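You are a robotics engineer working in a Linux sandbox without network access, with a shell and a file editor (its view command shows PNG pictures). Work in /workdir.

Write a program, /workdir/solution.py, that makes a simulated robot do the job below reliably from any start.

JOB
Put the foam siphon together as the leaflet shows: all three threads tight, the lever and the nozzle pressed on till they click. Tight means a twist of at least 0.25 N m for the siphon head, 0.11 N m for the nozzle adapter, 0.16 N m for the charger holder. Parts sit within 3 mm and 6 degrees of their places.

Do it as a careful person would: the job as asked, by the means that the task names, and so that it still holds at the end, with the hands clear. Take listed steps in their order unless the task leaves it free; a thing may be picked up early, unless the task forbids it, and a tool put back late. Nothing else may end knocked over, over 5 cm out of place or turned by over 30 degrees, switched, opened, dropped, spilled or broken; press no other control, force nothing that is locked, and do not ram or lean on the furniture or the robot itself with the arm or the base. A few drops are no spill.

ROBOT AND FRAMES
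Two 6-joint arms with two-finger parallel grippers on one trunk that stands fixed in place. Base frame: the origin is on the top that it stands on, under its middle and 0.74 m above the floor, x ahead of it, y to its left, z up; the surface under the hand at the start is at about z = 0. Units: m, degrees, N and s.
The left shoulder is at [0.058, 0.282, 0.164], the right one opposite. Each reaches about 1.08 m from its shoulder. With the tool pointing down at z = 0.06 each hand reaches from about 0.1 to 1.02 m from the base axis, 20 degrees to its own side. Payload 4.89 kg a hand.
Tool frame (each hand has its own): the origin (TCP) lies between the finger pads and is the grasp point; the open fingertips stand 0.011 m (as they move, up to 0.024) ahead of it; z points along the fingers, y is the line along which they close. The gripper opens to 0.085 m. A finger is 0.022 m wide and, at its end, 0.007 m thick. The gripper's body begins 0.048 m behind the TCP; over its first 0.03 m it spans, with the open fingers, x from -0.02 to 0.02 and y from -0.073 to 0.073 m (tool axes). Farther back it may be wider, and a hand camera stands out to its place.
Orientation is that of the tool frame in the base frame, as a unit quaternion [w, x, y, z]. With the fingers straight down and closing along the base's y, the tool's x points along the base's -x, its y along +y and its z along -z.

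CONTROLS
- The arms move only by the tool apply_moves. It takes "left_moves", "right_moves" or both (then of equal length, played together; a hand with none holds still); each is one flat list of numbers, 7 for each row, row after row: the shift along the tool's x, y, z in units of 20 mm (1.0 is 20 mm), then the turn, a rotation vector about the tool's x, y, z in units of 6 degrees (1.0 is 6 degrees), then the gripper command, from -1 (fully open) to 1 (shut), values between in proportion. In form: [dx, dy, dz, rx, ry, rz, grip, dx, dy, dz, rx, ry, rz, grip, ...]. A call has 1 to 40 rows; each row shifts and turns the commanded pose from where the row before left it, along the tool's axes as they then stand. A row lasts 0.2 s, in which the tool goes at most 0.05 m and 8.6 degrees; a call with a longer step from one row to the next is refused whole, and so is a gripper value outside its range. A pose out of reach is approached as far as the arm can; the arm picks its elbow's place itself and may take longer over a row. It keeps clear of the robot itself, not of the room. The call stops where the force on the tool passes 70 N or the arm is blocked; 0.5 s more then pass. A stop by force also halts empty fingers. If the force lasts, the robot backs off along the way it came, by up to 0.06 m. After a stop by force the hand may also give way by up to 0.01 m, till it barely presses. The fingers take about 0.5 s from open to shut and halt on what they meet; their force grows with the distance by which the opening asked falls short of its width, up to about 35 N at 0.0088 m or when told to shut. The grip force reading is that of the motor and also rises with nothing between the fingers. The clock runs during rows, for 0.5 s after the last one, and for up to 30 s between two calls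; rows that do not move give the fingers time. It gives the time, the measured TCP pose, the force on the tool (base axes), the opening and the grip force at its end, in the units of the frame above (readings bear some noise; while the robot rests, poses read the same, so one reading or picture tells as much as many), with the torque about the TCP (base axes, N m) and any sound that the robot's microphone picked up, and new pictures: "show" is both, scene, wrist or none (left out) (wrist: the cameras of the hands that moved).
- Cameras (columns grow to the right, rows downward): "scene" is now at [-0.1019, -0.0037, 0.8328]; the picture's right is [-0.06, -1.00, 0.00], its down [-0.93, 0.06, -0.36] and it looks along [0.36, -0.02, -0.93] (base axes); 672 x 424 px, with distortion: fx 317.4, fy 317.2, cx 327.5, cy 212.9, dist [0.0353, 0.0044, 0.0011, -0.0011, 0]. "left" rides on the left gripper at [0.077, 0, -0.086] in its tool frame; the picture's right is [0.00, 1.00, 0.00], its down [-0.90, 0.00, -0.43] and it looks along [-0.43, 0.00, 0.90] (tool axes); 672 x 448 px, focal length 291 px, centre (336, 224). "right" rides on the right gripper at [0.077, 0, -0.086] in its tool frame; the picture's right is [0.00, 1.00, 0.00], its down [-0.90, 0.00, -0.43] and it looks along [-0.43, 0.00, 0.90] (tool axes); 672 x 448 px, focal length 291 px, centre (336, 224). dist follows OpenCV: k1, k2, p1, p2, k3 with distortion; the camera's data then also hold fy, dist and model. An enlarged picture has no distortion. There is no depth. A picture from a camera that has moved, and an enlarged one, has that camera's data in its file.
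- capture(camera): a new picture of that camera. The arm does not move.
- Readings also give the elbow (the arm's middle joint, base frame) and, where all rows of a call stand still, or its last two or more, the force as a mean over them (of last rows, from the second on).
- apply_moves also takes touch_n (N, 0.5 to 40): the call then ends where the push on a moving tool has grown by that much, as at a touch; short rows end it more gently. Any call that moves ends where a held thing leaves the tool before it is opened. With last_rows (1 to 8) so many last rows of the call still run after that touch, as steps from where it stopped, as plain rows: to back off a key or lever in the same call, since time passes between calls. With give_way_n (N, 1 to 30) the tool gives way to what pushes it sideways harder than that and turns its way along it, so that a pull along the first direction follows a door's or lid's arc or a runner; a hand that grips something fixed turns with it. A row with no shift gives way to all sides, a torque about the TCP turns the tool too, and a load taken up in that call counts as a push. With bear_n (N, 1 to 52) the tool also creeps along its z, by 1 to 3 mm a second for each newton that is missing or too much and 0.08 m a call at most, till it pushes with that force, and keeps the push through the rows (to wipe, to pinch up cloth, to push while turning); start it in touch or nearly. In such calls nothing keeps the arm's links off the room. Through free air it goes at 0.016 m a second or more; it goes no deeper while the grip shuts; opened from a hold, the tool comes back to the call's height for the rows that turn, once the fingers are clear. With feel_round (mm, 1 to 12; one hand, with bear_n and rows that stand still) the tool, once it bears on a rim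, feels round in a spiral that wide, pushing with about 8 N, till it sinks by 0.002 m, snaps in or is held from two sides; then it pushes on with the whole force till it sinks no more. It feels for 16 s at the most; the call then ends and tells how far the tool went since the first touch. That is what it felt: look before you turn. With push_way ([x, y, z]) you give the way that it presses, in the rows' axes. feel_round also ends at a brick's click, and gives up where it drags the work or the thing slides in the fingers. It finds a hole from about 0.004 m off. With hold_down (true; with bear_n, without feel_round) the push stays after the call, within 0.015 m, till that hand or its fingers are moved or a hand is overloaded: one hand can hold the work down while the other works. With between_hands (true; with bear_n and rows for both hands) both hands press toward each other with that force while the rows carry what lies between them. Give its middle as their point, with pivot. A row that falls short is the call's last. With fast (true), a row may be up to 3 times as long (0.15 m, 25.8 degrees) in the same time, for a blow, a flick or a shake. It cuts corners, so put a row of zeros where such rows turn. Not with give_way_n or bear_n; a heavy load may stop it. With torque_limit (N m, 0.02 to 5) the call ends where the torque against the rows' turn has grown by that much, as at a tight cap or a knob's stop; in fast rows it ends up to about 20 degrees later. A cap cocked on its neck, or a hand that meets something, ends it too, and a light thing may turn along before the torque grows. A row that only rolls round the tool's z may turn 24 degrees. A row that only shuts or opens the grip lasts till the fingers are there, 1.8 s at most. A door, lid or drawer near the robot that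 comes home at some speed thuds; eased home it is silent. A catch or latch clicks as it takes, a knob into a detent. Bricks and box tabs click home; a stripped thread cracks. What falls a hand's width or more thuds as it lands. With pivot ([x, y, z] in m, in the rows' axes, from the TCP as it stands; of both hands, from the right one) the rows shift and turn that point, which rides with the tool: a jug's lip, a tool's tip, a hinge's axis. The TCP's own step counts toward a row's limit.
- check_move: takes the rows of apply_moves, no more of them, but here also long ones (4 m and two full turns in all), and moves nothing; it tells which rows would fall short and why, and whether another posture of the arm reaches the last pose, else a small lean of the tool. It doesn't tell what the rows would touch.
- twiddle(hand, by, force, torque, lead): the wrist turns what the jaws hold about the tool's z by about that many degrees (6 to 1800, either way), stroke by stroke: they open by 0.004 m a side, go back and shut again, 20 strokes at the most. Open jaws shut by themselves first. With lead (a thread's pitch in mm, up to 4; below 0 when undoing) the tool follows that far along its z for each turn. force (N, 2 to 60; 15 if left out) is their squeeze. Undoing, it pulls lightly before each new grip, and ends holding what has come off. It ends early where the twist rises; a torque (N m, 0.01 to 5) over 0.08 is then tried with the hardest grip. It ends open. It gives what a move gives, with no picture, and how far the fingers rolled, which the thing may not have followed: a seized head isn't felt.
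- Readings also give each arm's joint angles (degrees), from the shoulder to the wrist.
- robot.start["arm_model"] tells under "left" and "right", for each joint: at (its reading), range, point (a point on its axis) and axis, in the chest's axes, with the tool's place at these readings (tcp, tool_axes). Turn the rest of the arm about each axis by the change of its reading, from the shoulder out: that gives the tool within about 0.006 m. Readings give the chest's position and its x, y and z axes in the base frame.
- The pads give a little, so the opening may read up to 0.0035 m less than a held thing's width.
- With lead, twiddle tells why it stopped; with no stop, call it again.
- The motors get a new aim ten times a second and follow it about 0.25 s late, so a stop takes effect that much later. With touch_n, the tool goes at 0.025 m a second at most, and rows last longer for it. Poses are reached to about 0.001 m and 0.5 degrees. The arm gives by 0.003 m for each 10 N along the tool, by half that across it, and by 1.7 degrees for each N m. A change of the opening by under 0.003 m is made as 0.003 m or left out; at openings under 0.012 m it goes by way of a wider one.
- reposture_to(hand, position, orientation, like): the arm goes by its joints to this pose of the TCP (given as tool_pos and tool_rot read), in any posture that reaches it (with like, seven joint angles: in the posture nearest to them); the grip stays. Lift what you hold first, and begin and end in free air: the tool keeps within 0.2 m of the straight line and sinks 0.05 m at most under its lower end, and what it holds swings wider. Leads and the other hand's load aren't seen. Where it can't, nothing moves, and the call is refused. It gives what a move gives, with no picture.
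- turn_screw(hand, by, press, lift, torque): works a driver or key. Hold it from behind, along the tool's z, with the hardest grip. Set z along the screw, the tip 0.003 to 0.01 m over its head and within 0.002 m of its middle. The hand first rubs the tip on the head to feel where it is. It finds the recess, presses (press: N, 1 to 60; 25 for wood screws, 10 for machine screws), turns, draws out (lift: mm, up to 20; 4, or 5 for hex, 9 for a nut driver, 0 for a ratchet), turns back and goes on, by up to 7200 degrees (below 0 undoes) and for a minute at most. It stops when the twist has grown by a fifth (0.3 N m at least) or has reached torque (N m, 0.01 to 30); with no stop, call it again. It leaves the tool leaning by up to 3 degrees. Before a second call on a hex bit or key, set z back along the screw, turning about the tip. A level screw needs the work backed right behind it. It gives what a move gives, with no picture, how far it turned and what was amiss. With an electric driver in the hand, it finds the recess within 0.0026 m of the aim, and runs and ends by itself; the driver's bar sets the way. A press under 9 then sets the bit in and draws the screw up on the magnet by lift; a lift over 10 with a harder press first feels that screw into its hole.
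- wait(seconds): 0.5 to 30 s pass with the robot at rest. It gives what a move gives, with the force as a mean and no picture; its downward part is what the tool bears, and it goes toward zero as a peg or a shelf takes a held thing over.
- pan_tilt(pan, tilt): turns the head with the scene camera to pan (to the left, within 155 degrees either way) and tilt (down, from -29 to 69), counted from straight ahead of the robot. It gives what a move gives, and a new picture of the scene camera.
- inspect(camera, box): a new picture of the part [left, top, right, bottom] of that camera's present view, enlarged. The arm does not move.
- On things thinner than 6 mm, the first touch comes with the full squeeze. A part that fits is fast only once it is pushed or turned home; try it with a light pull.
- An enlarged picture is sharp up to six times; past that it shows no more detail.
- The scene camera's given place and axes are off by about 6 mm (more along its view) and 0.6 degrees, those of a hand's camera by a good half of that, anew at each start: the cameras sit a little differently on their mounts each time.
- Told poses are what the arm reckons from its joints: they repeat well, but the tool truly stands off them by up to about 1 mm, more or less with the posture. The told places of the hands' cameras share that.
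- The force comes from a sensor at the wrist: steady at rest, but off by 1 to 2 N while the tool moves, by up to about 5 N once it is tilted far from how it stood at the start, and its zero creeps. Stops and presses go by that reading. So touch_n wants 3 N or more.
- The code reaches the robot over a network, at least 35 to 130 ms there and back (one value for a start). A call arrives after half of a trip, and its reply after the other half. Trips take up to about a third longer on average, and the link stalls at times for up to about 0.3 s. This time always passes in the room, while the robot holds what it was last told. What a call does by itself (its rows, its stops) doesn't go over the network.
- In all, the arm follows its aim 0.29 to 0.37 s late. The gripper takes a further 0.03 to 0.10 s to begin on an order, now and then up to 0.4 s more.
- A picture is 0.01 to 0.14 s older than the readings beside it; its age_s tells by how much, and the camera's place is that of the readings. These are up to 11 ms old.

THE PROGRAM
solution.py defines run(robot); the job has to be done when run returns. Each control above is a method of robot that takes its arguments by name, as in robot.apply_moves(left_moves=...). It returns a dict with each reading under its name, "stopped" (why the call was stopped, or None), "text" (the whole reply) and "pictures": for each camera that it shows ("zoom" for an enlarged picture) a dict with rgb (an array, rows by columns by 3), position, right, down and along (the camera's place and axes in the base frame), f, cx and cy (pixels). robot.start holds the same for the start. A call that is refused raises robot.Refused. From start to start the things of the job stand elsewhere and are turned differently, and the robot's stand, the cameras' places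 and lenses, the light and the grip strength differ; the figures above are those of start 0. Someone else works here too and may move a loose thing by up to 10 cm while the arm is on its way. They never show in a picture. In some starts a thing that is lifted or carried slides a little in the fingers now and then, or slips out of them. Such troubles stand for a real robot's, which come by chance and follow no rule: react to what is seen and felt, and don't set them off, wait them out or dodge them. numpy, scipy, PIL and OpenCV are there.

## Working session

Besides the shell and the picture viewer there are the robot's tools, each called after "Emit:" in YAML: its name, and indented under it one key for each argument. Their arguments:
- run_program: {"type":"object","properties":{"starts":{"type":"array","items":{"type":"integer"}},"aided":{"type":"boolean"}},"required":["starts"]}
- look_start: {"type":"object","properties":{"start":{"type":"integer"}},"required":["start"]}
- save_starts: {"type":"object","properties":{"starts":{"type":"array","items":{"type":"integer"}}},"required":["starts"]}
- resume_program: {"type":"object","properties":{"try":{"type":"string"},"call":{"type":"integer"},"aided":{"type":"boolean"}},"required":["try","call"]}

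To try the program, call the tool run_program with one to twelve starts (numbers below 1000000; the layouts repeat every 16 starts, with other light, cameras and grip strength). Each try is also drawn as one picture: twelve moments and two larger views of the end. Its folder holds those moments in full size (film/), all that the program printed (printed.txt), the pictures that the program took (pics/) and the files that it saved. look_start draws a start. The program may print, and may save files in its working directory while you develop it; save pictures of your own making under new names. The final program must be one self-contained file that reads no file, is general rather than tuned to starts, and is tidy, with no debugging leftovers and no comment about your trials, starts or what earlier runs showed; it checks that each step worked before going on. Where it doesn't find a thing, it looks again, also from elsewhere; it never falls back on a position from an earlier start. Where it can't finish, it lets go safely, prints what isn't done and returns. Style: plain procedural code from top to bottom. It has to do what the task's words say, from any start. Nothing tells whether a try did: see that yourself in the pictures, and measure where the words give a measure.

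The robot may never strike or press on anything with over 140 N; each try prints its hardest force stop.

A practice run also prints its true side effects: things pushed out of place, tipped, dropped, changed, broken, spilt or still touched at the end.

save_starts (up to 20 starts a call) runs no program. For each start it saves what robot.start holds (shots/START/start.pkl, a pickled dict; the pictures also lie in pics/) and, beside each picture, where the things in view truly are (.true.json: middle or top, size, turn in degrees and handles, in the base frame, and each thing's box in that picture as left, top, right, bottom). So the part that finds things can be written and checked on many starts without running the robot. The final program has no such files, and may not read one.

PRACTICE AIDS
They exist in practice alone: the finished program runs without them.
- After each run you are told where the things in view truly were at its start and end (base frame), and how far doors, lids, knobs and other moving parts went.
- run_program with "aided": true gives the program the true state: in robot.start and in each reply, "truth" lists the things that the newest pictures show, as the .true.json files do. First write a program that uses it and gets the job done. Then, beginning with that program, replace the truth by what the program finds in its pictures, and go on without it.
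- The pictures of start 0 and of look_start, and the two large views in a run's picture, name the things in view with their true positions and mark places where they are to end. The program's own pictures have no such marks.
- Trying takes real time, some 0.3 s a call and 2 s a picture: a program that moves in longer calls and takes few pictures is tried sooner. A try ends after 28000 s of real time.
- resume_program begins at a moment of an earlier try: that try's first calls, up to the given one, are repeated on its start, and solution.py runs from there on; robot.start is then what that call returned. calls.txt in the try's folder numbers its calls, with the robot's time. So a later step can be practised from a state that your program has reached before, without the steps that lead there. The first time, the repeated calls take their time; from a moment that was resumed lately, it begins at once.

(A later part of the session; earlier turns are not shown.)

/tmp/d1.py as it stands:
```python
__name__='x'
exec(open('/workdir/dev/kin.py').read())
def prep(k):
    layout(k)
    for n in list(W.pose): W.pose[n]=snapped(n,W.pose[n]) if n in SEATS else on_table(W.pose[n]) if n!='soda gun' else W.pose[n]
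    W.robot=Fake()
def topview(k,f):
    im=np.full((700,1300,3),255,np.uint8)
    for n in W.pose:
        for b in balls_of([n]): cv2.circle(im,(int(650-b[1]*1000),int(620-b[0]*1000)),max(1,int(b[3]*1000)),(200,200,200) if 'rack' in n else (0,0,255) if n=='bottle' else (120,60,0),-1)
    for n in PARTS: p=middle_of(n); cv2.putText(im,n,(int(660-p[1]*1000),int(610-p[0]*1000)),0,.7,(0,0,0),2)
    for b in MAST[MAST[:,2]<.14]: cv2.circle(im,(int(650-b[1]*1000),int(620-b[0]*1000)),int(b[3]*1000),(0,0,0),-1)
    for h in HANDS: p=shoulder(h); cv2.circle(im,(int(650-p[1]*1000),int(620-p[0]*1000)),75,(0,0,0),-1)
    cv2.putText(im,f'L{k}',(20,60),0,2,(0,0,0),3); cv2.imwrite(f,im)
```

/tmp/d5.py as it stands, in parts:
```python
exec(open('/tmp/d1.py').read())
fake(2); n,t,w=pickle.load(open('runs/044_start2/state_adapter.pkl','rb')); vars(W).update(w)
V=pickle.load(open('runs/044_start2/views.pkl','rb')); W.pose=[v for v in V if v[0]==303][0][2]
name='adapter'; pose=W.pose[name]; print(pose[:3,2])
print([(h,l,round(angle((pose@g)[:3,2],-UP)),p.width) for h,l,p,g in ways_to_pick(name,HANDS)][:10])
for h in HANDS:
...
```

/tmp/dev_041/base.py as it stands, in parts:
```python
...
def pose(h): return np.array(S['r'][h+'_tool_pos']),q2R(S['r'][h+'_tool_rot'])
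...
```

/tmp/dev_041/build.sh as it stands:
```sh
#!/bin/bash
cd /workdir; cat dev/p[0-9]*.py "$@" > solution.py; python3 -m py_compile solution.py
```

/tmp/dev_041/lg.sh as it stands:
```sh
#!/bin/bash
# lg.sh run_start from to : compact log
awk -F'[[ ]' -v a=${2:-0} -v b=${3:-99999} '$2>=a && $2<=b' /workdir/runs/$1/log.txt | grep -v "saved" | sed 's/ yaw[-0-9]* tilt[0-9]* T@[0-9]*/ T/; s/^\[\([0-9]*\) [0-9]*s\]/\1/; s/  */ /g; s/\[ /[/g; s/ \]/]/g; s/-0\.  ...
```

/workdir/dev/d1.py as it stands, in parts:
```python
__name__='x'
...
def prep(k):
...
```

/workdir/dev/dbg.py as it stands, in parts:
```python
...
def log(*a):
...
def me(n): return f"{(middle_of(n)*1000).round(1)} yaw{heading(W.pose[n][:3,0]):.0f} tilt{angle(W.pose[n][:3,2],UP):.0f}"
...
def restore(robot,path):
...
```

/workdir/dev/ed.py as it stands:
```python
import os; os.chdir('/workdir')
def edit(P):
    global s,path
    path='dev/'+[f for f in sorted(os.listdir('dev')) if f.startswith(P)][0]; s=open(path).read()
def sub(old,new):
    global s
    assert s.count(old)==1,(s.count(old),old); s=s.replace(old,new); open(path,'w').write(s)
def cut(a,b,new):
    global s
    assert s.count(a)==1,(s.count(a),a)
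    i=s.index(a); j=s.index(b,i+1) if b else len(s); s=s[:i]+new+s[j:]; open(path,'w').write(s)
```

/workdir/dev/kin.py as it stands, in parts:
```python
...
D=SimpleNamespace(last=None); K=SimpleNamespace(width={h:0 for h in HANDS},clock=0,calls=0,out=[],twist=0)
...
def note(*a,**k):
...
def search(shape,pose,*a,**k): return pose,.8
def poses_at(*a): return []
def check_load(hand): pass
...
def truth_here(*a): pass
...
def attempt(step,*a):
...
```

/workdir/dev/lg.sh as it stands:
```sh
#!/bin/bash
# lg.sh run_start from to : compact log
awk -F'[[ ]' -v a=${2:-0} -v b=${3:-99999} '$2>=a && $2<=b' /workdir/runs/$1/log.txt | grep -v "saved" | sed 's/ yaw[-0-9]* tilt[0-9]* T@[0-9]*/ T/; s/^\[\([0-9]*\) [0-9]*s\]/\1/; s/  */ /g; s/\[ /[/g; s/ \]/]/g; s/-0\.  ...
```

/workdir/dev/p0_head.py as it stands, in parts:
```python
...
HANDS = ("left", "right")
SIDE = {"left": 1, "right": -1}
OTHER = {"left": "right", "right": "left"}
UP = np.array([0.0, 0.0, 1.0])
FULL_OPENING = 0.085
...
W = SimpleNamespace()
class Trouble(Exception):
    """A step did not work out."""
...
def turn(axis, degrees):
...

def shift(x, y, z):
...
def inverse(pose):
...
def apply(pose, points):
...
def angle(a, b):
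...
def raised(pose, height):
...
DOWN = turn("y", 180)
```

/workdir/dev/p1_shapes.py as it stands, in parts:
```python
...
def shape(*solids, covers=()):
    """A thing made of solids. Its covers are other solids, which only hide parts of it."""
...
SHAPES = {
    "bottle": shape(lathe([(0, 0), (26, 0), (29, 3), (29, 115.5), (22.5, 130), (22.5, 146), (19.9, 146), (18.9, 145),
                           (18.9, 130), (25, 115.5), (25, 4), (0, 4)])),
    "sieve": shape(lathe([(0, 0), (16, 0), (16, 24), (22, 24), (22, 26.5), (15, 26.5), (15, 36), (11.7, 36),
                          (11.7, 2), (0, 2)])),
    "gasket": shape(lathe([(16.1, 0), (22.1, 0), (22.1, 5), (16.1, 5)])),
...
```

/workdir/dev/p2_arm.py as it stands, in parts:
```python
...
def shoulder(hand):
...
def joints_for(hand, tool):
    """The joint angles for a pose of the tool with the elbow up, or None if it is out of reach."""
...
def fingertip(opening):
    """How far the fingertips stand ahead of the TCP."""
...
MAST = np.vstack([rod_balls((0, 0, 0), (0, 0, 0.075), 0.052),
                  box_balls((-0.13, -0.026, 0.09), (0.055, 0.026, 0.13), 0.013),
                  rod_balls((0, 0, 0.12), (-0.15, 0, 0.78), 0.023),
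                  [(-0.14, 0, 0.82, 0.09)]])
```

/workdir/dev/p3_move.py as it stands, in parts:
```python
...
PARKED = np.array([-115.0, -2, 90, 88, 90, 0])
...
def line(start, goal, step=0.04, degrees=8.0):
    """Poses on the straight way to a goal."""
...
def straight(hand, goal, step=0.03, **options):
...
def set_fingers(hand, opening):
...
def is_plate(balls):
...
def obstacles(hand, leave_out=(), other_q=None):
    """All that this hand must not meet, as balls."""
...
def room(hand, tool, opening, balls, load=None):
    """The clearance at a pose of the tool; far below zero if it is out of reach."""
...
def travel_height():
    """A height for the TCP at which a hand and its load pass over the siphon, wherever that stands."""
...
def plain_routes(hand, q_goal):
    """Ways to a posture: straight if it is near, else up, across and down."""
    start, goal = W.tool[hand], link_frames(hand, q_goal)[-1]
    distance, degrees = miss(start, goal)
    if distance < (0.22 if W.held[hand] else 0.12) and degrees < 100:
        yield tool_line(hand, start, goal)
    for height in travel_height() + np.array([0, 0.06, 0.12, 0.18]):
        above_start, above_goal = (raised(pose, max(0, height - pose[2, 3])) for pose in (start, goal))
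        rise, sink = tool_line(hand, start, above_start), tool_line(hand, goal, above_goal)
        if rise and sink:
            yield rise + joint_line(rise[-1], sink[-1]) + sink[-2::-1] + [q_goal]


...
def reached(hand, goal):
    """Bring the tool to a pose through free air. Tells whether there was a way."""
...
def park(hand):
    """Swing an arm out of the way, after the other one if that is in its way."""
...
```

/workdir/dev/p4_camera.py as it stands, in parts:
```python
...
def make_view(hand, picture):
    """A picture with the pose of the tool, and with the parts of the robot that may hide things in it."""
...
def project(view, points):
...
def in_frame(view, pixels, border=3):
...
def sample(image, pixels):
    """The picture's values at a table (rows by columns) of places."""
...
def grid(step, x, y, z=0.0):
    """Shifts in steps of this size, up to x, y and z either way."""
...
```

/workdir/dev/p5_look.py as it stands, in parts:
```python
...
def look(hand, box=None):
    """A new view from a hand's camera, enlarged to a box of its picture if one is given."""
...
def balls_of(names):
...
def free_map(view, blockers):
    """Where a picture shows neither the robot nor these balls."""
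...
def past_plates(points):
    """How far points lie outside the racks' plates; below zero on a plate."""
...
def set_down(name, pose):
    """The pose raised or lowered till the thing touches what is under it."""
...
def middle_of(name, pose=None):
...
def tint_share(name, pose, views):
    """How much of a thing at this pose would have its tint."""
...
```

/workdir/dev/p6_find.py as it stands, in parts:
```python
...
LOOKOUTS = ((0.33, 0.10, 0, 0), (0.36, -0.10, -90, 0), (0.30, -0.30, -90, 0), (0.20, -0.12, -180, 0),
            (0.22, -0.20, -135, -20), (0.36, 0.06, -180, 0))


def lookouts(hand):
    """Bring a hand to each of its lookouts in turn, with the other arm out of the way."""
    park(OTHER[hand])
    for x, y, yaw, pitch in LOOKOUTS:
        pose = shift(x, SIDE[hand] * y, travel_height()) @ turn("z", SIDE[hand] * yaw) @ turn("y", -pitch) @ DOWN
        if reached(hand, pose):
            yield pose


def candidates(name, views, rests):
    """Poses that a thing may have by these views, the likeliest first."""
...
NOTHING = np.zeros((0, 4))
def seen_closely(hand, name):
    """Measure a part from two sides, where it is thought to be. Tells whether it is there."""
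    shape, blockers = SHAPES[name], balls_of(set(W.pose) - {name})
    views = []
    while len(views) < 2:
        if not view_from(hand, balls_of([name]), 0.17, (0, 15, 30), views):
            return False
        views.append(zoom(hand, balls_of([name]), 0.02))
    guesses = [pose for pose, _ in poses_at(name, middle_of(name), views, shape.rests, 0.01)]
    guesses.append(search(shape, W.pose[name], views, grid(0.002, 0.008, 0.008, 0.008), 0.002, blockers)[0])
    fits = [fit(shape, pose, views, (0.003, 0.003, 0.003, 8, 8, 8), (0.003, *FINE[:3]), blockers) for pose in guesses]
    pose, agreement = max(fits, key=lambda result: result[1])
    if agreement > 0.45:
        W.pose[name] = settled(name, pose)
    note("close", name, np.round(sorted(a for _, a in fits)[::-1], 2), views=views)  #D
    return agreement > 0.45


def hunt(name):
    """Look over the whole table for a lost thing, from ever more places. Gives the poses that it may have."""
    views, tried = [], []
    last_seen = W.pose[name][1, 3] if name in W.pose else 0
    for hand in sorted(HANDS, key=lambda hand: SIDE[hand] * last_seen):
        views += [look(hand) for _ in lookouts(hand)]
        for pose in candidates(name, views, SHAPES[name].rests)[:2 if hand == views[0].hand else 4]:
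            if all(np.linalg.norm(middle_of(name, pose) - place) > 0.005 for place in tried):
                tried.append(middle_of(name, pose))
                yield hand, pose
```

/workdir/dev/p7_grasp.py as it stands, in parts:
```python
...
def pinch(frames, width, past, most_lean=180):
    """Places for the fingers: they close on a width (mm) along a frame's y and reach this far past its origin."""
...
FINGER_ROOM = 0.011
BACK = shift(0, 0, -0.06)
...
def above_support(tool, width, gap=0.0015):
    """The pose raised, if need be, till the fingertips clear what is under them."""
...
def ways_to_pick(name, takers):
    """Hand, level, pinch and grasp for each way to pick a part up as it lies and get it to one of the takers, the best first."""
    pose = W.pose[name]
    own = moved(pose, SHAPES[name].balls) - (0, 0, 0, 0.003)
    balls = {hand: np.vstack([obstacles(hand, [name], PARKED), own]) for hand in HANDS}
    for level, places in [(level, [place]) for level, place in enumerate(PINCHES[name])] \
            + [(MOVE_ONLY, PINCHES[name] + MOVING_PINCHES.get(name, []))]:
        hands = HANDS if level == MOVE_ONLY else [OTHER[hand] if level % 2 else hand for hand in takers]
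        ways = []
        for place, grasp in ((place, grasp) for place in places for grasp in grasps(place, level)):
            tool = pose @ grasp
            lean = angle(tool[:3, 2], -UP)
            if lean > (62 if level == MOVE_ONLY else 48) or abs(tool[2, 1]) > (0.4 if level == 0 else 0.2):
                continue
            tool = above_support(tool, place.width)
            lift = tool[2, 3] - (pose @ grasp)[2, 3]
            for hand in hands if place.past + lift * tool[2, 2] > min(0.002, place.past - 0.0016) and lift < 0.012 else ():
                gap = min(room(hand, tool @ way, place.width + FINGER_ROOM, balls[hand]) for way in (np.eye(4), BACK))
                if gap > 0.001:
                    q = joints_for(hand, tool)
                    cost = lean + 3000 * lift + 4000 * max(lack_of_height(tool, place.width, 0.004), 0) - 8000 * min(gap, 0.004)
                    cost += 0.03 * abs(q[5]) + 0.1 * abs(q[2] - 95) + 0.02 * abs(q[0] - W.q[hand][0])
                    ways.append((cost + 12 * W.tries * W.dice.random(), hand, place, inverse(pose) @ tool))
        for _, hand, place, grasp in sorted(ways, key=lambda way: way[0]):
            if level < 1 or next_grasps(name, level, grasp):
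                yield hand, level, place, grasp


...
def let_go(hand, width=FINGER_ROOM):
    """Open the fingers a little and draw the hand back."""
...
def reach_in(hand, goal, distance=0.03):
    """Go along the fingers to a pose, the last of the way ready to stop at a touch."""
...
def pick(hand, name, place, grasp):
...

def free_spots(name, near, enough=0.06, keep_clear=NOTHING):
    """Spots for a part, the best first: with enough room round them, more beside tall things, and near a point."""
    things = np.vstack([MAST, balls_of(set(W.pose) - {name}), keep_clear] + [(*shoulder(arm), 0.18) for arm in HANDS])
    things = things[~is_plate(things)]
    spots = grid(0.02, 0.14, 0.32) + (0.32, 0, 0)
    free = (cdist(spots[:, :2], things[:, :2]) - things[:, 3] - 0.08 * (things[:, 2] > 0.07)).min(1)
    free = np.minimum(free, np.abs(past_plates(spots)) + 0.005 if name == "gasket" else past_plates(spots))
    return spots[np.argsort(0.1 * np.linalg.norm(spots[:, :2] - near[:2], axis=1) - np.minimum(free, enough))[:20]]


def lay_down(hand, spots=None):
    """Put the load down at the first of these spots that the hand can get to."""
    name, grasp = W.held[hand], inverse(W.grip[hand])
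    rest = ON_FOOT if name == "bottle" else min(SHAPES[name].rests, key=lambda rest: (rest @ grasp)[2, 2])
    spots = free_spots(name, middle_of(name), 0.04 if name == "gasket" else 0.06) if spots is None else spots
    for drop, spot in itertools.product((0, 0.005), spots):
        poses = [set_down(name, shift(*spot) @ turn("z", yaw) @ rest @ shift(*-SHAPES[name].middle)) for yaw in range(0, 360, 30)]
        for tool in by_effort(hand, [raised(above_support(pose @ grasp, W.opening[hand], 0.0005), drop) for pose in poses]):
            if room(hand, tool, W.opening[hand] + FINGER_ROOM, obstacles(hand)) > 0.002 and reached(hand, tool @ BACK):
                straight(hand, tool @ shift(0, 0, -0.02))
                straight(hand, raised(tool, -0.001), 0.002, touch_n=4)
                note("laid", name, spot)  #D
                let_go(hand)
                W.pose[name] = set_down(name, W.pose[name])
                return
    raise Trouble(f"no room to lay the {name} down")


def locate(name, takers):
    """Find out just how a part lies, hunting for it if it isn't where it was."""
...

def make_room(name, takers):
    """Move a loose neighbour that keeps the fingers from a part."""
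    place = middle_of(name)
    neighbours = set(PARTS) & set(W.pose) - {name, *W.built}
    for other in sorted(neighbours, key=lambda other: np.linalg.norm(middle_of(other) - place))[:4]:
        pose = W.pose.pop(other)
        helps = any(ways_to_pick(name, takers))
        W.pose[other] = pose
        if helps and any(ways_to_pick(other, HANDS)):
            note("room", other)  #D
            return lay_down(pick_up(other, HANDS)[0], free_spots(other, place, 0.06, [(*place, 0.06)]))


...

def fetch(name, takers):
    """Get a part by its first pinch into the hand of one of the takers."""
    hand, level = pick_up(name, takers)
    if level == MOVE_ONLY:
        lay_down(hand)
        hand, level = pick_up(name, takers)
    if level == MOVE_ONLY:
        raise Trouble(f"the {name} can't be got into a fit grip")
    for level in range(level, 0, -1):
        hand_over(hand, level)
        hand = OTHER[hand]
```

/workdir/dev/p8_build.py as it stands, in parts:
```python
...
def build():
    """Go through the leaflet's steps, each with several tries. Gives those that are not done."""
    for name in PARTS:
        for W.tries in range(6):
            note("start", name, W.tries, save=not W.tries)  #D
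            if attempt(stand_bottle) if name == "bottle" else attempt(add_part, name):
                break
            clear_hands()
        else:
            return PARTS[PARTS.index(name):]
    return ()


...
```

```bash
cd /workdir; export OMP_NUM_THREADS=1; cat > /tmp/e.py <<'E'
exec(open('/workdir/dev/ed.py').read())
edit('p7')
cut('def free_spots(','def lay_down(','''def things_about(name):
    """All that stands round a part, as balls, but for the racks' plates."""
    things = np.vstack([MAST, balls_of(set(W.pose) - {name})] + [(*shoulder(arm)[:2], 0.02, 0.08) for arm in HANDS])
    return things[~is_plate(things)]


def free_room(name, spots, keep_clear=NOTHING):
    """How far spots are from all else. Tall things and the arms' feet count as wider. Only the gasket may lie on a plate."""
    things = np.vstack([things_about(name), keep_clear] + [(*shoulder(arm), 0.18) for arm in HANDS])
    free = (cdist(spots[:, :2], things[:, :2]) - things[:, 3] - 0.08 * (things[:, 2] > 0.07)).min(1)
    return np.minimum(free, np.abs(past_plates(spots)) + 0.005 if name == "gasket" else past_plates(spots))


def free_spots(name, near, enough=0.06, keep_clear=NOTHING):
    """Spots for a part, the best first: with enough room round them, and near a point."""
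    spots = grid(0.02, 0.14, 0.32) + (0.32, 0, 0)
    free = np.minimum(free_room(name, spots, keep_clear), enough)
    return spots[np.argsort(0.1 * np.linalg.norm(spots[:, :2] - near[:2], axis=1) - free)[:20]]


''')
sub('def make_room(','''def ways_out(name):
    """Shifts by which a part can slide over the table, those to the most room first."""
    own, things = balls_of([name]), things_about(name)
    things = things[cdist(things[:, :3], own[:, :3]).min(1) < 0.2]

    def gap(way):
        step = past_plates(own[:, :3] + way).min() - own[0, 3] if own[:, 2].min() < own[0, 3] + 0.004 else 1
        return min((cdist(own[:, :3] + way, things[:, :3]) - own[:, 3:] - things[:, 3]).min(initial=1), step)

    least = min(gap(0 * UP), 0) - 0.001
    ways = np.array([length * turn("z", yaw)[:3, 0] for yaw in range(0, 360, 15) for length in (0.03, 0.05, 0.08)])
    ways = ways[[all(gap(share * way) > least for share in np.linspace(0.1, 1, 10)) for way in ways]]
    spots = middle_of(name) + ways
    things = np.vstack([things, *[(*shoulder(arm), 0.18) for arm in HANDS]])
    free = (cdist(spots[:, :2], things[:, :2]) - things[:, 3] - 0.03 * (things[:, 2] > 0.07)).min(1)
    free = np.minimum(free, np.abs(past_plates(spots)) + 0.01)
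    return ways[np.argsort(0.1 * np.linalg.norm(spots - (0.3, 0, 0), axis=1) - np.minimum(free, 0.06))]


def catches(name):
    """Poses and openings at which closing fingers would somehow catch a part, those that catch the most of it first."""
    own, found = balls_of([name]), []
    for _ in range(4000):
        yaw, lean, roll, aside = W.dice.uniform(-1, 1, 4) * (180, 60, 20, 0.009)
        tool = shift(*W.dice.choice(own)[:3]) @ turn("z", yaw) @ turn("y", lean) @ turn("x", roll) @ DOWN @ shift(aside, 0, -0.015)
        for _ in range(2):
            local = np.c_[apply(inverse(tool), own[:, :3]), own[:, 3]]
            local = local[(np.abs(local[:, 0]) < 0.011 + own[:, 3]) & (np.abs(local[:, 1]) < (0.008 if name == "gasket" else 1))]
            low, high = (local[:, 1] - local[:, 3]).min(initial=0), (local[:, 1] + local[:, 3]).max(initial=0)
            width = min(high - low, FULL_OPENING - FINGER_ROOM)
            tool = above_support(tool @ shift(0, (low + high) / 2, 0), width)
        caught = (np.abs(local[:, 0]) < 0.01) & (local[:, 2] < fingertip(width) - 0.001)
        if caught.any():
            found.append((caught.mean() - 0.005 * abs(roll) - 3 * (width - np.ptp(local[caught, 1])), tool, width + 0.008))
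    return [way[1:] for way in sorted(found, key=lambda way: -way[0])]


def ways_to_drag(name):
    own = balls_of([name]) - (0, 0, 0, 0.0005)
    balls = {hand: np.vstack([obstacles(hand, [name], PARKED), own]) for hand in HANDS}
    ways = ways_out(name)[:12]
    for (tool, opening), hand in itertools.product(catches(name), HANDS):
        if all(room(hand, tool @ way, opening, balls[hand]) > 0.0005 for way in (np.eye(4), BACK)):
            for way in ways:
                if all(room(hand, shift(*share * way) @ tool, opening, balls[hand][:-len(own)]) > 0 for share in (0.3, 0.6, 1)):
                    yield hand, tool, opening, way


def make_room(''')
E
python3 /tmp/e.py; cat > dev/mc2.py <<'E'
exec(open('/workdir/dev/d1.py').read())
O=sum((pickle.load(open(f'/tmp/mc{i}.pkl','rb')) for i in (1,2)),[]); prep(0); n=0; ok=0
F=[(i,o) for i,o in enumerate(O) if o[4] is None][int(sys.argv[1])::int(sys.argv[2])]
for i,(k,name,W.pose,W.built,w,hit) in F:
    t=time.time(); res=[]
    for rep in range(2):
        w=next(ways_to_drag(name),None)
        if w is None: res.append(f'NONE ways{len(ways_out(name))}'); break
        h,tool,o,way=w; W.pose[name]=set_down(name,shift(*way)@W.pose[name]); p=next(ways_to_pick(name,HANDS),None)
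        res.append((round(angle(tool[:3,2],-UP)),round(o*1e3),round(np.linalg.norm(way)*1e3),None if p is None else p[1]))
        if p: ok+=1; break
    n+=1
    if not(w and p) or 'V' in os.environ: print(i,k,name,res,round(time.time()-t))
print(ok,n)
E
(V=1 timeout 500 python3 dev/mc2.py 0 4 > /tmp/o1 & timeout 500 python3 dev/mc2.py 1 4 > /tmp/o2; wait); cat /tmp/o1 /tmp/o2
```

```text
0 6 gasket ['NONE ways33'] 4
29 11 valve [(33, 32, 30, 1)] 5
53 1 valve [(5, 21, 50, 0)] 5
94 14 lever [(2, 48, 30, 2)] 4
119 13 adapter [(3, 43, 30, 1)] 5
141 6 adapter [(10, 46, 80, 1)] 5
187 2 lever [(41, 43, 80, 2)] 5
221 1 valve [(39, 33, 80, 1)] 5
246 1 valve [(43, 33, 80, 1)] 6
266 9 nozzle [(11, 51, 80, 1)] 5
290 7 lever [(11, 37, 30, 2)] 5
314 15 lever [(5, 65, 50, 0)] 5
359 7 adapter [(18, 46, 80, 1)] 9
390 7 valve [(6, 33, 50, 1)] 5
409 1 adapter [(13, 45, 30, 1)] 5
429 14 lever [(3, 15, 80, 1)] 5
461 2 lever [(27, 65, 80, 0)] 6
482 2 valve [(2, 26, 50, -1)] 6
495 4 nozzle [(3, 51, 30, 1)] 5
540 14 nozzle [(24, 26, 80, 1)] 5
567 15 valve [(8, 33, 50, 1)] 5
580 13 nozzle [(25, 30, 50, None), (6, 51, 30, -1)] 14
607 13 adapter [(22, 46, 80, 1)] 5
653 5 nozzle [(35, 50, 80, 1)] 7
664 10 adapter [(35, 45, 50, None), (13, 46, 30, 1)] 10
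694 5 adapter [(16, 39, 80, 1)] 9
737 15 nozzle [(5, 50, 80, 1)] 5
776 13 lever [(55, 30, 80, 2)] 5
799 12 valve [(3, 24, 50, 1)] 5
28 29
394 1 gasket ['NONE ways15'] 4
417 2 valve ['NONE ways36'] 12
546 14 nozzle ['NONE ways20'] 14
592 15 lever ['NONE ways14'] 14
676 15 gasket ['NONE ways18'] 5
23 28
```

```bash
cd /workdir; export OMP_NUM_THREADS=1; cat > /tmp/d10.py <<'E'
exec(open('/workdir/dev/d1.py').read())
prep(0); W.built=['bottle']
X=np.dstack(np.meshgrid(np.arange(-0.1,0.75,.005),np.arange(-.8,.8,.005),0.01))
def cover(L):
    n=0
    for hand in HANDS:
        for x,y,yaw,pitch in L:
            pose=shift(x,SIDE[hand]*y,.3)@turn('z',SIDE[hand]*yaw)@turn('y',-pitch)@DOWN; q=joints_for(hand,pose)
            W.q={h:PARKED.copy() for h in HANDS}
            if q is None or room(hand,pose,.085,obstacles(hand))<0: print('unreach',hand,x,y,yaw); continue
            W.q[hand]=q; c=pose@W.told_mount[hand]; l=W.lens[hand]
            v=make_view(hand,dict(l,position=c[:3,3],right=c[:3,0],down=c[:3,1],along=c[:3,2])); p=project(v,X)
            n=n+sample(free_map(v,NOTHING),p)*in_frame(v,p)*(np.linalg.norm(X-c[:3,3],axis=2)<.58)
    im=cv2.applyColorMap((np.clip(n,0,4)*63).astype('uint8'),cv2.COLORMAP_VIRIDIS).transpose(1,0,2)[::-1,::-1]
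    im=cv2.resize(np.ascontiguousarray(im),None,fx=2.5,fy=2.5,interpolation=0)
    for y in np.arange(-.8,.8,.2): cv2.line(im,(int(400-y*500),0),(int(400-y*500),425),(0,0,255),1)
    for x in np.arange(0,.8,.2): cv2.line(im,(0,int(375-x*500)),(800,int(375-x*500)),(0,0,255),1)
    return im
FAR=((0.36,0.3,45,0),(0.3,0.45,90,0),(0.4,0.3,-45,0),(0.33,0.25,150,0),(0.33,-0.05,30,0))
cv2.imwrite('/tmp/a.png',np.vstack([cover(LOOKOUTS),cover(LOOKOUTS+FAR)]))
E
python3 /tmp/d10.py; python3 - <<'E'
import cv2,numpy as np
a=cv2.imread('/tmp/a.png'); b=cv2.imread('/workdir/runs/046_start9/film.png'); print(b.shape)
b=cv2.resize(b,None,fx=a.shape[0]/b.shape[0],fy=a.shape[0]/b.shape[0],interpolation=cv2.INTER_AREA); cv2.imwrite('/tmp/a.png',np.hstack([a,b]))
E
```

```text
(1000, 1280, 3)
```

View /tmp/a.png

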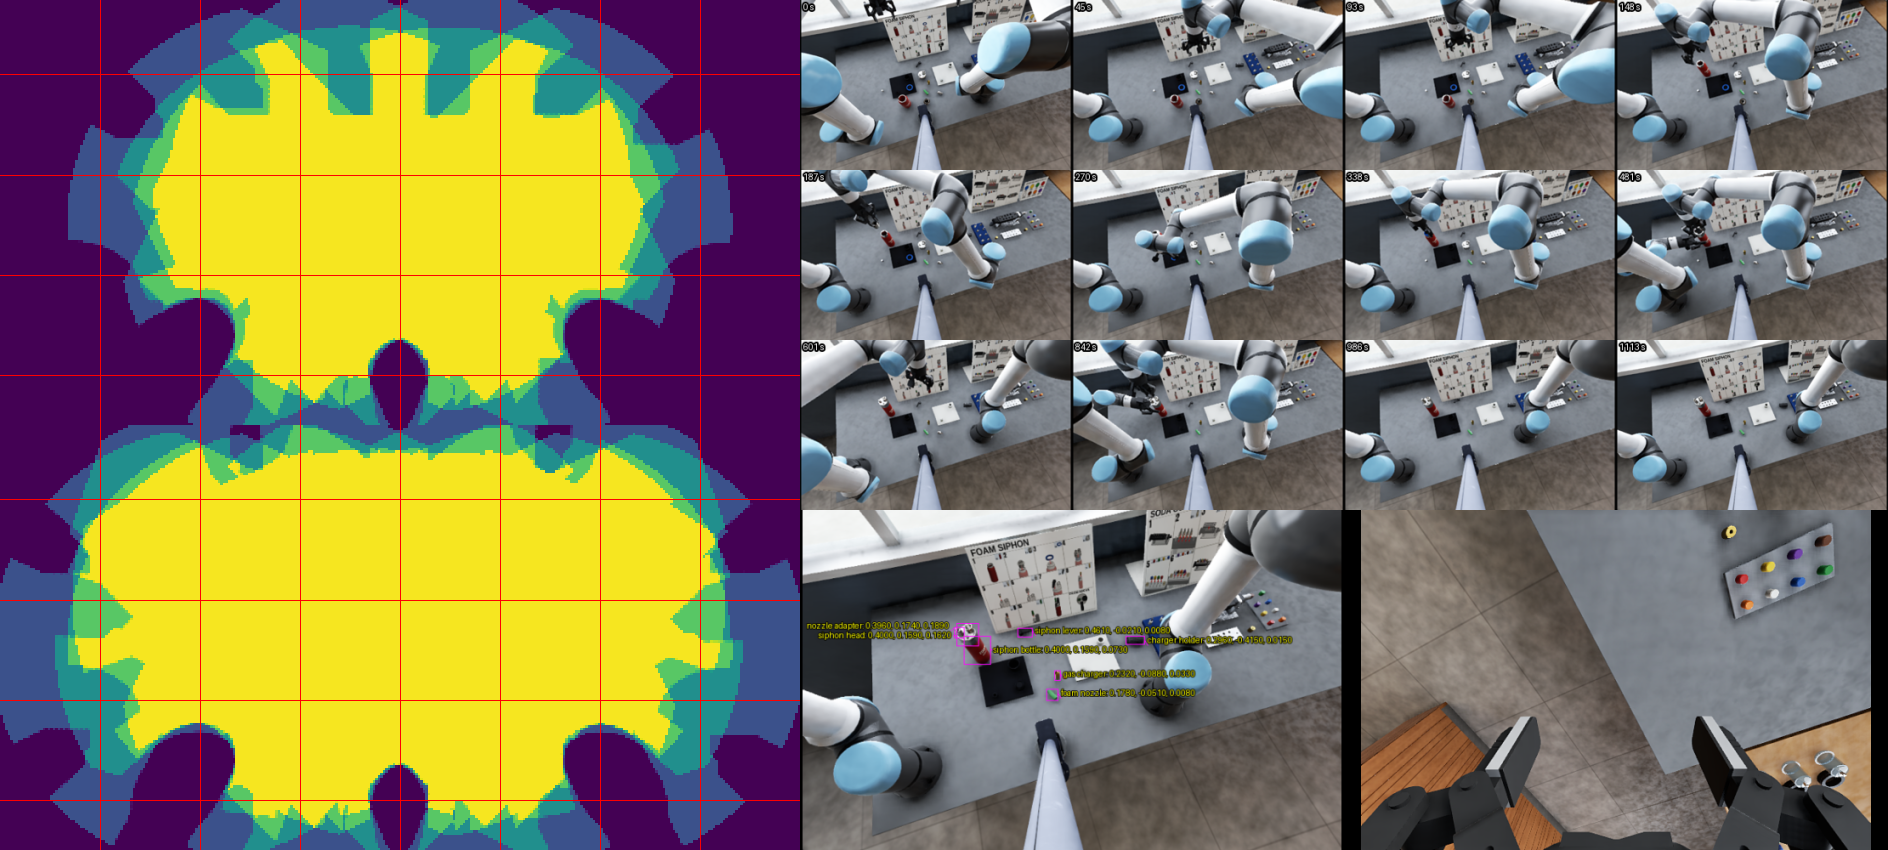

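```bash
cd /workdir; export OMP_NUM_THREADS=1; cat > /tmp/e.py <<'E'
exec(open('/workdir/dev/ed.py').read())
edit('p7')
cut('def ways_out(','def fetch(','''def ways_out(name):
    """Shifts by which a part can slide over what it lies on, those to the most room first."""
    own, things = balls_of([name]), things_about(name)
    things = things[cdist(things[:, :3], own[:, :3]).min(1) < 0.3]
    on_plate = past_plates(middle_of(name)) < 0

    def gap(way):
        to_things = (cdist(own[:, :3] + way, things[:, :3]) - own[:, 3:] - things[:, 3]).min(initial=1)
        return to_things if on_plate else min(to_things, (past_plates(own[:, :3] + way) - own[:, 3]).min())

    least = min(gap(0 * UP), 0) - 0.001
    ways = np.array([length * turn("z", yaw)[:3, 0] for yaw in range(0, 360, 15) for length in (0.03, 0.05, 0.08)])
    spots = middle_of(name) + ways
    free = (cdist(spots[:, :2], things[:, :2]) - things[:, 3] - 0.03 * (things[:, 2] > 0.07)).min(1, initial=0.06)
    costs = 0.1 * np.linalg.norm(spots - (0.3, 0, 0), axis=1) - np.minimum(free, np.abs(past_plates(spots)) + 0.01)
    return [way for way in ways[np.argsort(costs)] if all(gap(share * way) > least for share in np.linspace(0.1, 1, 10))]


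def catches(name):
    """Poses and openings at which closing fingers would somehow catch a part, those that catch the most of it first."""
    own, found = balls_of([name]), []
    radius, reach = own[:, 3], 0.008 if name == "gasket" else FULL_OPENING
    for _ in range(4000):
        yaw, lean, roll, aside = W.dice.uniform(-1, 1, 4) * (180, 60, 20, 0.009)
        tool = shift(*W.dice.choice(own)[:3]) @ turn("z", yaw) @ turn("y", lean) @ turn("x", roll) @ DOWN @ shift(aside, 0, -0.015)
        x, y, _ = apply(inverse(tool), own[:, :3]).T
        amid = (np.abs(x) < 0.011 + radius) & (np.abs(y) < reach)
        low, high = (y - radius)[amid].min(), (y + radius)[amid].max()
        width = min(high - low, FULL_OPENING - FINGER_ROOM)
        tool = above_support(tool @ shift(0, (low + high) / 2, 0), width, 0.0005)
        x, y, z = apply(inverse(tool), own[:, :3]).T
        caught = amid & (np.abs(x) < 0.01) & (z < fingertip(width) - 0.2 * radius)
        if caught.any():
            found.append((caught.mean() - 0.005 * abs(roll) - 3 * (width - np.ptp(y[caught])), tool, width + 0.008))
    return [way[1:] for way in sorted(found, key=lambda way: -way[0])]


def ways_to_drag(name):
    """Hand, pose, opening and shift for each way to drag a part."""
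    own, ways = balls_of([name]) - (0, 0, 0, 0.0005), ways_out(name)[:12]
    balls = {hand: obstacles(hand, [name], PARKED) for hand in HANDS}
    for (tool, opening), hand in itertools.product(catches(name), HANDS):
        if all(room(hand, tool @ way, opening, np.vstack([balls[hand], own])) > 0.0005 for way in (np.eye(4), BACK)):
            clear = (way for way in ways if all(room(hand, shift(*share * way) @ tool @ back, opening, balls[hand]) > 0
                                                for share, back in ((0.3, np.eye(4)), (0.6, np.eye(4)), (1, np.eye(4)), (1, BACK))))
            yield from ((hand, tool, opening, way) for way in itertools.islice(clear, 1))


def drag(name):
    """Take a part that can't be picked up where it lies between the fingers anyhow, and drag it into the open."""
    for hand, tool, opening, way in itertools.islice(ways_to_drag(name), 6 * (middle_of(name)[2] < 0.1)):
        park(OTHER[hand])
        set_fingers(hand, opening)
        if reached(hand, tool @ BACK):
            reach_in(hand, tool)
            set_fingers(hand, 0)
            note("drag", name, hand, round(angle(tool[:3, 2], -UP)), round(opening, 3), W.opening[hand], way)  #D
            straight(hand, shift(*way) @ raised(tool, 0.001), 0.005, touch_n=12)
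            W.pose[name] = set_down(name, shift(*(W.tool[hand] - tool)[:3, 3]) @ W.pose[name])
            return let_go(hand, 0.008)
    W.pose.pop(name)
    raise Trouble(f"no way to take hold of the {name}")


def pick_up(name, takers):
    """Find a part and pick it up in the best way there is. Gives the hand and the level of its pinch."""
    for _ in range(3):
        locate(name, takers)
        for hand, level, place, grasp in ways_to_pick(name, takers):
            note("way", hand, level, round(angle((W.pose[name] @ grasp)[:3, 2], -UP)), round(place.width * 1000))  #D
            park(OTHER[hand])
            pick(hand, name, place, grasp)
            return hand, level
        drag(name)
    raise Trouble(f"the {name} can't be got into the open")


''')
cut('def free_room(','def lay_down(','''def free_spots(name, near, enough, keep_clear=NOTHING):
    """Spots for a part, the best first: with enough room round them, more beside tall things, and near a point."""
    things = np.vstack([things_about(name), keep_clear] + [(*shoulder(arm), 0.18) for arm in HANDS])
    spots = grid(0.02, 0.14, 0.32) + (0.32, 0, 0)
    free = (cdist(spots[:, :2], things[:, :2]) - things[:, 3] - 0.08 * (things[:, 2] > 0.07)).min(1, initial=enough)
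    free = np.minimum(free, np.abs(past_plates(spots)) + 0.005 if name == "gasket" else past_plates(spots))
    return spots[np.argsort(0.1 * np.linalg.norm(spots[:, :2] - near[:2], axis=1) - free)[:20]]


''')
sub("cost + 12 * W.tries * W.dice.random()","cost + 12 * min(W.tries, 3) * W.dice.random()")
edit('p8')
sub("for W.tries in range(6):","for W.tries in range(10):")
edit('p3')
sub('''    for height in travel_height() + np.array([0, 0.06, 0.12, 0.18]):''','''    low = [0.13, 0.2] if W.held[hand] and max(start[2, 3], goal[2, 3]) < 0.2 else []
    for height in low + list(travel_height() + np.array([0, 0.06, 0.12, 0.18])):''')
sub('''"""Ways to a posture: straight if it is near, else up, across and down."""''','''"""Ways to a posture: straight if it is near, else up, across and down. A load is not lifted more than need be."""''')
edit('p6')
sub('''            (0.22, -0.20, -135, -20), (0.36, 0.06, -180, 0))
''','''            (0.22, -0.20, -135, -20), (0.36, 0.06, -180, 0))
MORE_LOOKOUTS = ((0.33, -0.05, 30, 0), (0.40, 0.30, -45, 0), (0.36, 0.30, 45, 0), (0.33, 0.25, 150, 0))
''')
sub('def lookouts(hand):','def lookouts(hand, places=LOOKOUTS):')
sub('in LOOKOUTS:','in places:')
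sub('''    for hand in sorted(HANDS, key=lambda hand: SIDE[hand] * last_seen):
        views += [look(hand) for _ in lookouts(hand)]
        for pose in candidates(name, views, SHAPES[name].rests)[:2 if hand == views[0].hand else 4]:''','''    for places, hand in itertools.product((LOOKOUTS, MORE_LOOKOUTS), sorted(HANDS, key=lambda hand: SIDE[hand] * last_seen)):
        views += [look(hand) for _ in lookouts(hand, places)]
        for pose in candidates(name, views, SHAPES[name].rests)[:2 if len(views) <= len(LOOKOUTS) else 4]:''')
sub('''    pose, agreement = max(fits, key=lambda result: result[1])
    if agreement > 0.45:''','''    fits = [(pose, agreement * min(1, tint_share(name, pose, views) / 0.4)) for pose, agreement in fits]
    pose, agreement = max(fits, key=lambda result: result[1])
    if agreement > 0.45:''')
E
python3 /tmp/e.py; sed -i 's/for rep in range(2)/for rep in range(2)/' dev/mc2.py; (timeout 500 python3 dev/mc2.py 0 3 > /tmp/o1 & timeout 500 python3 dev/mc2.py 1 3 > /tmp/o2; wait); cat /tmp/o1 /tmp/o2; python3 /tmp/d5.py | tail -1
```

```text
38 38
592 15 lever ['NONE ways14'] 11
37 38
right 0.036 lean 21 to -6 mast 4 {'charger': -4}Traceback (most recent call last):
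  File "/tmp/d5.py", line 16, in <module>
    print(attempt(add_part,'adapter'),K.out)
          ~~~~~~~^^^^^^^^^^^^^^^^^^^^
  File "<string>", line 55, in attempt
  File "dev/p8_build.py", line 401, in add_part
    fetch(name, [hand for hand in HANDS if any(work_plans(hand, name, steady))] or HANDS)
    ~~~~~^^^^^^^^^^^^^^^^^^^^^^^^^^^^^^^^^^^^^^^^^^^^^^^^^^^^^^^^^^^^^^^^^^^^^^^^^^^^^^^^
  File "dev/p7_grasp.py", line 398, in fetch
    hand, level = pick_up(name, takers)
                  ~~~~~~~^^^^^^^^^^^^^^
  File "dev/p7_grasp.py", line 386, in pick_up
    locate(name, takers)
    ~~~~~~^^^^^^^^^^^^^^
  File "dev/p7_grasp.py", line 310, in locate
    if seen_closely(hand, name):
       ~~~~~~~~~~~~^^^^^^^^^^^^
  File "dev/p6_find.py", line 112, in seen_closely
    fits = [(pose, agreement * min(1, tint_share(name, pose, views) / 0.4)) for pose, agreement in fits]
                                      ~~~~~~~~~~^^^^^^^^^^^^^^^^^^^
  File "dev/p5_look.py", line 164, in tint_share
    return np.mean([sample(tint_map(view, SHAPES[name].tint), project(view, points)).mean() for view in views])
                           ~~~~~~~~^^^^^^^^^^^^^^^^^^^^^^^^^
  File "dev/p5_look.py", line 63, in tint_map
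    if (tint, racks) not in view.edges:
                            ^^^^^^^^^^
AttributeError: 'types.SimpleNamespace' object has no attribute 'edges'
```

```bash
cd /workdir; export OMP_NUM_THREADS=1; sed -i 's/^def poses_at(\*a): return \[\]/def poses_at(*a): return []\ndef tint_share(*a): return 1/; s/in(.way.,.plan.,.laid.,.spots.,.room.)/in("way","plan","laid","spots","drag")/' dev/kin.py; python3 /tmp/d5.py | tail -1; grep saved runs/046_start9/log.txt | head -3; cat > dev/t1.py <<'E'

def run1(robot):
    restore(robot,'/workdir/runs/046_start9/state_bottle.pkl')
    global catches
    old=catches
    def catches(name):
        c=[w for w in old(name) if angle(w[0][:3,2],-UP)>28]
        return c[int(len(c)*D.share):]
    for D.share in (0.03,0.3):
      for name in ('lever','nozzle','adapter','holder'):
        D.part=name
        if attempt(locate,name,HANDS):
            attempt(drag,name)
            if name in W.pose: log('expected',me(name)); truth_here(min(HANDS,key=lambda h:W.tool[h][2,3]),name)
E
dev/build.sh dev/dbg.py dev/t1.py
```

```text
True ['drag adapter left 35 0.044 0.0 [0.08 0.   0.  ]', 'way right 1 11 21', 'plan left 320 True']
[39 93s] saved bottle real 171
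[63 156s] saved sieve real 267
[94 213s] saved gasket real 317
```

Emit:
resume_program:
  try: "046_start9"
  call: 39
  aided: true

```text
start 9: the program ran to its end; ended at 428 s after 137 calls; force stops 12, the hardest at 132 N; side effects: none; picture: runs/047_start9/film.png
truly, at the start (base frame, m): siphon bottle middle [0.133, 0.097, 0.073], turned -48.0 degrees; infusion sieve middle [0.106, -0.038, 0.018], turned -101.0 degrees; head gasket middle [0.24, 0.05, 0.023], turned 90.0 degrees; piston valve middle [0.274, 0.239, 0.012], turned 147.0 degrees; gas charger middle [0.232, -0.088, 0.033], turned 40.0 degrees; siphon head middle [0.31, -0.059, 0.028], turned -78.0 degrees; nozzle adapter middle [0.142, -0.146, 0.011], turned 62.0 degrees; siphon lever middle [0.415, -0.055, 0.008], turned 38.0 degrees; charger holder middle [0.296, -0.415, 0.015], turned -13.0 degrees; foam nozzle middle [0.178, -0.051, 0.008], turned 24.0 degrees; siphon leaflet middle [0.578, -0.12, 0.133], turned -91.0 degrees; gun valve middle [0.348, -0.501, 0.029], turned 90.0 degrees; gun valve middle [0.348, -0.549, 0.029], turned 90.0 degrees; sieve rack middle [0.28, 0.095, 0.017], turned -90.0 degrees; valve rack middle [0.28, -0.525, 0.008], turned -90.0 degrees
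truly, at the end (base frame, m): siphon bottle middle [0.133, 0.097, 0.073], turned -48.0 degrees; infusion sieve middle [0.106, -0.038, 0.018], turned -101.0 degrees; head gasket middle [0.24, 0.05, 0.023], turned 90.0 degrees; piston valve middle [0.274, 0.239, 0.012], turned 147.0 degrees; gas charger middle [0.232, -0.088, 0.033], turned 40.0 degrees; siphon head middle [0.31, -0.059, 0.028], turned -78.0 degrees; nozzle adapter middle [0.118, -0.132, 0.011], turned 139.0 degrees; siphon lever middle [0.401, -0.054, 0.008], turned -37.0 degrees; charger holder middle [0.296, -0.415, 0.015], turned -13.0 degrees; foam nozzle middle [0.226, -0.035, 0.008], turned 147.0 degrees
calls 176 real 273
```

```bash
cd /workdir; W=230 dev/lg.sh 047_start9 | head -70
```

```text
47 close lever [0.7 0.7 0.44 0.37 0.31 0.28 0.26] [415 -55.6 8] T[415 -55 8] yaw38 tilt90
52 drag lever left 29 0.063 0.0053 [-0.0078 -0.029 0]
55 expected [407.4 -83.4 8] yaw149 tilt90
56 T@56[393 -103 8] yaw-13 tilt90
61 close nozzle [0.66 0.66 0.66 0.66 0.56 0.56 0.56] [177.4 -51.9 8] T[178 -51 8] yaw24 tilt90
66 drag nozzle left 30 0.051 0.0433 [0.0212 0.0212 0]
69 expected [199.1 -30.5 8] yaw115 tilt90
70 T@70[198 -29 8] yaw114 tilt90
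75 close adapter [0.66 0.66 0.5 0.47 0.44 0.44 0.37] [142.2 -145.8 12.1] T[142 -146 11] yaw62 tilt90
80 drag adapter left 34 0.045 0.0372 [0 0.03 0]
83 expected [142 -115.5 10.4] yaw-27 tilt91
84 T@84[143 -117 11] yaw-31 tilt90
89 close holder [0.6 0.6 0.52 0.44 0.36 0.27 0.26] [296.1 -414.2 15] T[296 -415 15] yaw-13 tilt90
90 STOP stopped in row 20 (left hand): the force on the tool passed its limit at 132 N (the readings are from after the stop)
90 stopped left stops so far: 1, the hardest at 132 N | stopped in row 20 (left hand): the force on the tool passed its limit at 132 N (the readings are from after the stop)
91 STOP stopped in row 3 (left hand): the force on the tool passed its limit at 80 N (the readings are from after the stop)
91 stopped left stops so far: 2, the hardest at 132 N | stopped in row 3 (left hand): the force on the tool passed its limit at 80 N (the readings are from after the stop)
92 STOP stopped in row 3 (left hand): the force on the tool passed its limit at 84 N (the readings are from after the stop)
92 stopped left stops so far: 3, the hardest at 132 N | stopped in row 3 (left hand): the force on the tool passed its limit at 84 N (the readings are from after the stop)
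93 STOP stopped in row 4 (left hand): the force on the tool passed its limit at 89 N (the readings are from after the stop)
93 stopped left stops so far: 4, the hardest at 132 N | stopped in row 4 (left hand): the force on the tool passed its limit at 89 N (the readings are from after the stop)
94 STOP stopped in row 4 (left hand): the force on the tool passed its limit at 74 N (the readings are from after the stop)
94 stopped left stops so far: 5, the hardest at 132 N | stopped in row 4 (left hand): the force on the tool passed its limit at 74 N (the readings are from after the stop)
95 STOP stopped in row 4 (left hand): the force on the tool passed its limit at 70 N (the readings are from after the stop)
95 stopped left stops so far: 6, the hardest at 132 N | stopped in row 4 (left hand): the force on the tool passed its limit at 70 N (the readings are from after the stop)
95 TROUBLE drag no free way for the left arm
95 expected [296.1 -414.2 15] yaw167 tilt90
96 T@96[296 -415 15] yaw-13 tilt90
101 close lever [0.41 0.41 0.32 0.32 0.24 0.24 0.01] [407.4 -83.4 8] T[393 -103 8] yaw-13 tilt90
108 close lever [0.37 0.32 0.3 0.3 0.3 0.24 0] [407.4 -83.4 8] T[393 -103 8] yaw-13 tilt90
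127 close lever [0.8 0.8 0.8 0.38 0.29 0.24 0.22] [393.2 -102.5 8] T[393 -103 8] yaw-13 tilt90
132 drag lever left 37 0.03 0.0048 [0.0129 0.0483 0]
135 expected [406.4 -53.8 8] yaw-30 tilt90
136 T@136[401 -54 8] yaw-37 tilt90
141 close nozzle [0.76 0.76 0.76 0.76 0.53 0.52 0.29] [198.5 -29.4 10.1] T[198 -29 8] yaw114 tilt90
146 drag nozzle left 36 0.037 0.0151 [0.03 0 0]
149 expected [229 -29.1 8.1] yaw114 tilt91
150 T@150[226 -35 8] yaw147 tilt90
155 close adapter [0.78 0.77 0.67 0.56 0.54 0.48 0.46] [142.8 -116.5 11.1] T[143 -117 11] yaw-31 tilt90
160 drag adapter left 40 0.033 0.0204 [-0.0078 -0.029 0]
163 expected [135 -144.9 10.5] yaw-31 tilt91
164 T@164[118 -132 11] yaw139 tilt90
169 close holder [0.66 0.65 0.54 0.43 0.33 0.31 0.27] [295.7 -414.2 16] T[296 -415 15] yaw-13 tilt90
170 STOP stopped in row 25 (left hand): the force on the tool passed its limit at 77 N (the readings are from after the stop)
170 stopped left stops so far: 7, the hardest at 132 N | stopped in row 25 (left hand): the force on the tool passed its limit at 77 N (the readings are from after the stop)
171 STOP stopped in row 4 (left hand): the force on the tool passed its limit at 71 N (the readings are from after the stop)
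171 stopped left stops so far: 8, the hardest at 132 N | stopped in row 4 (left hand): the force on the tool passed its limit at 71 N (the readings are from after the stop)
172 STOP stopped in row 3 (left hand): the force on the tool passed its limit at 89 N (the readings are from after the stop)
172 stopped left stops so far: 9, the hardest at 132 N | stopped in row 3 (left hand): the force on the tool passed its limit at 89 N (the readings are from after the stop)
173 STOP stopped in row 3 (left hand): the force on the tool passed its limit at 83 N (the readings are from after the stop)
173 stopped left stops so far: 10, the hardest at 132 N | stopped in row 3 (left hand): the force on the tool passed its limit at 83 N (the readings are from after the stop)
174 STOP stopped in row 3 (left hand): the force on the tool passed its limit at 109 N (the readings are from after the stop)
174 stopped left stops so far: 11, the hardest at 132 N | stopped in row 3 (left hand): the force on the tool passed its limit at 109 N (the readings are from after the stop)
175 STOP stopped in row 3 (left hand): the force on the tool passed its limit at 110 N (the readings are from after the stop)
175 stopped left stops so far: 12, the hardest at 132 N | stopped in row 3 (left hand): the force on the tool passed its limit at 110 N (the readings are from after the stop)
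175 TROUBLE drag no free way for the left arm
175 expected [295.7 -414.2 16] yaw167 tilt89
176 T@176[296 -415 15] yaw-13 tilt90
```

```bash
cd /workdir; sed -n 88,92p runs/047_start9/calls.txt | cut -c1-700; ls runs/047_start9/film runs/047_start9/pics | tail -40 | tr '\n' ' '
```

```text
88 214.9 s apply_moves
89 215.0 s inspect
90 222.8 s apply_moves
91 224.0 s apply_moves
92 225.2 s apply_moves
132_zoom.json 132_zoom.png 134_zoom.json 134_zoom.png 140_left.json 140_left.png 142_left.json 142_left.png 145_left.json 145_left.png 147_left.json 147_left.png 149_left.json 149_left.png 151_left.json 151_left.png 153_zoom.json 153_zoom.png 156_zoom.json 156_zoom.png 166_zoom.json 166_zoom.png 169_zoom.json 169_zoom.png 172_zoom.json 172_zoom.png 182_zoom.json 182_zoom.png 185_zoom.json 185_zoom.png 187_zoom.json 187_zoom.png 197_zoom.json 197_zoom.png 200_zoom.json 200_zoom.png 203_zoom.json 203_zoom.png 211_zoom.json 211_zoom.png 
```

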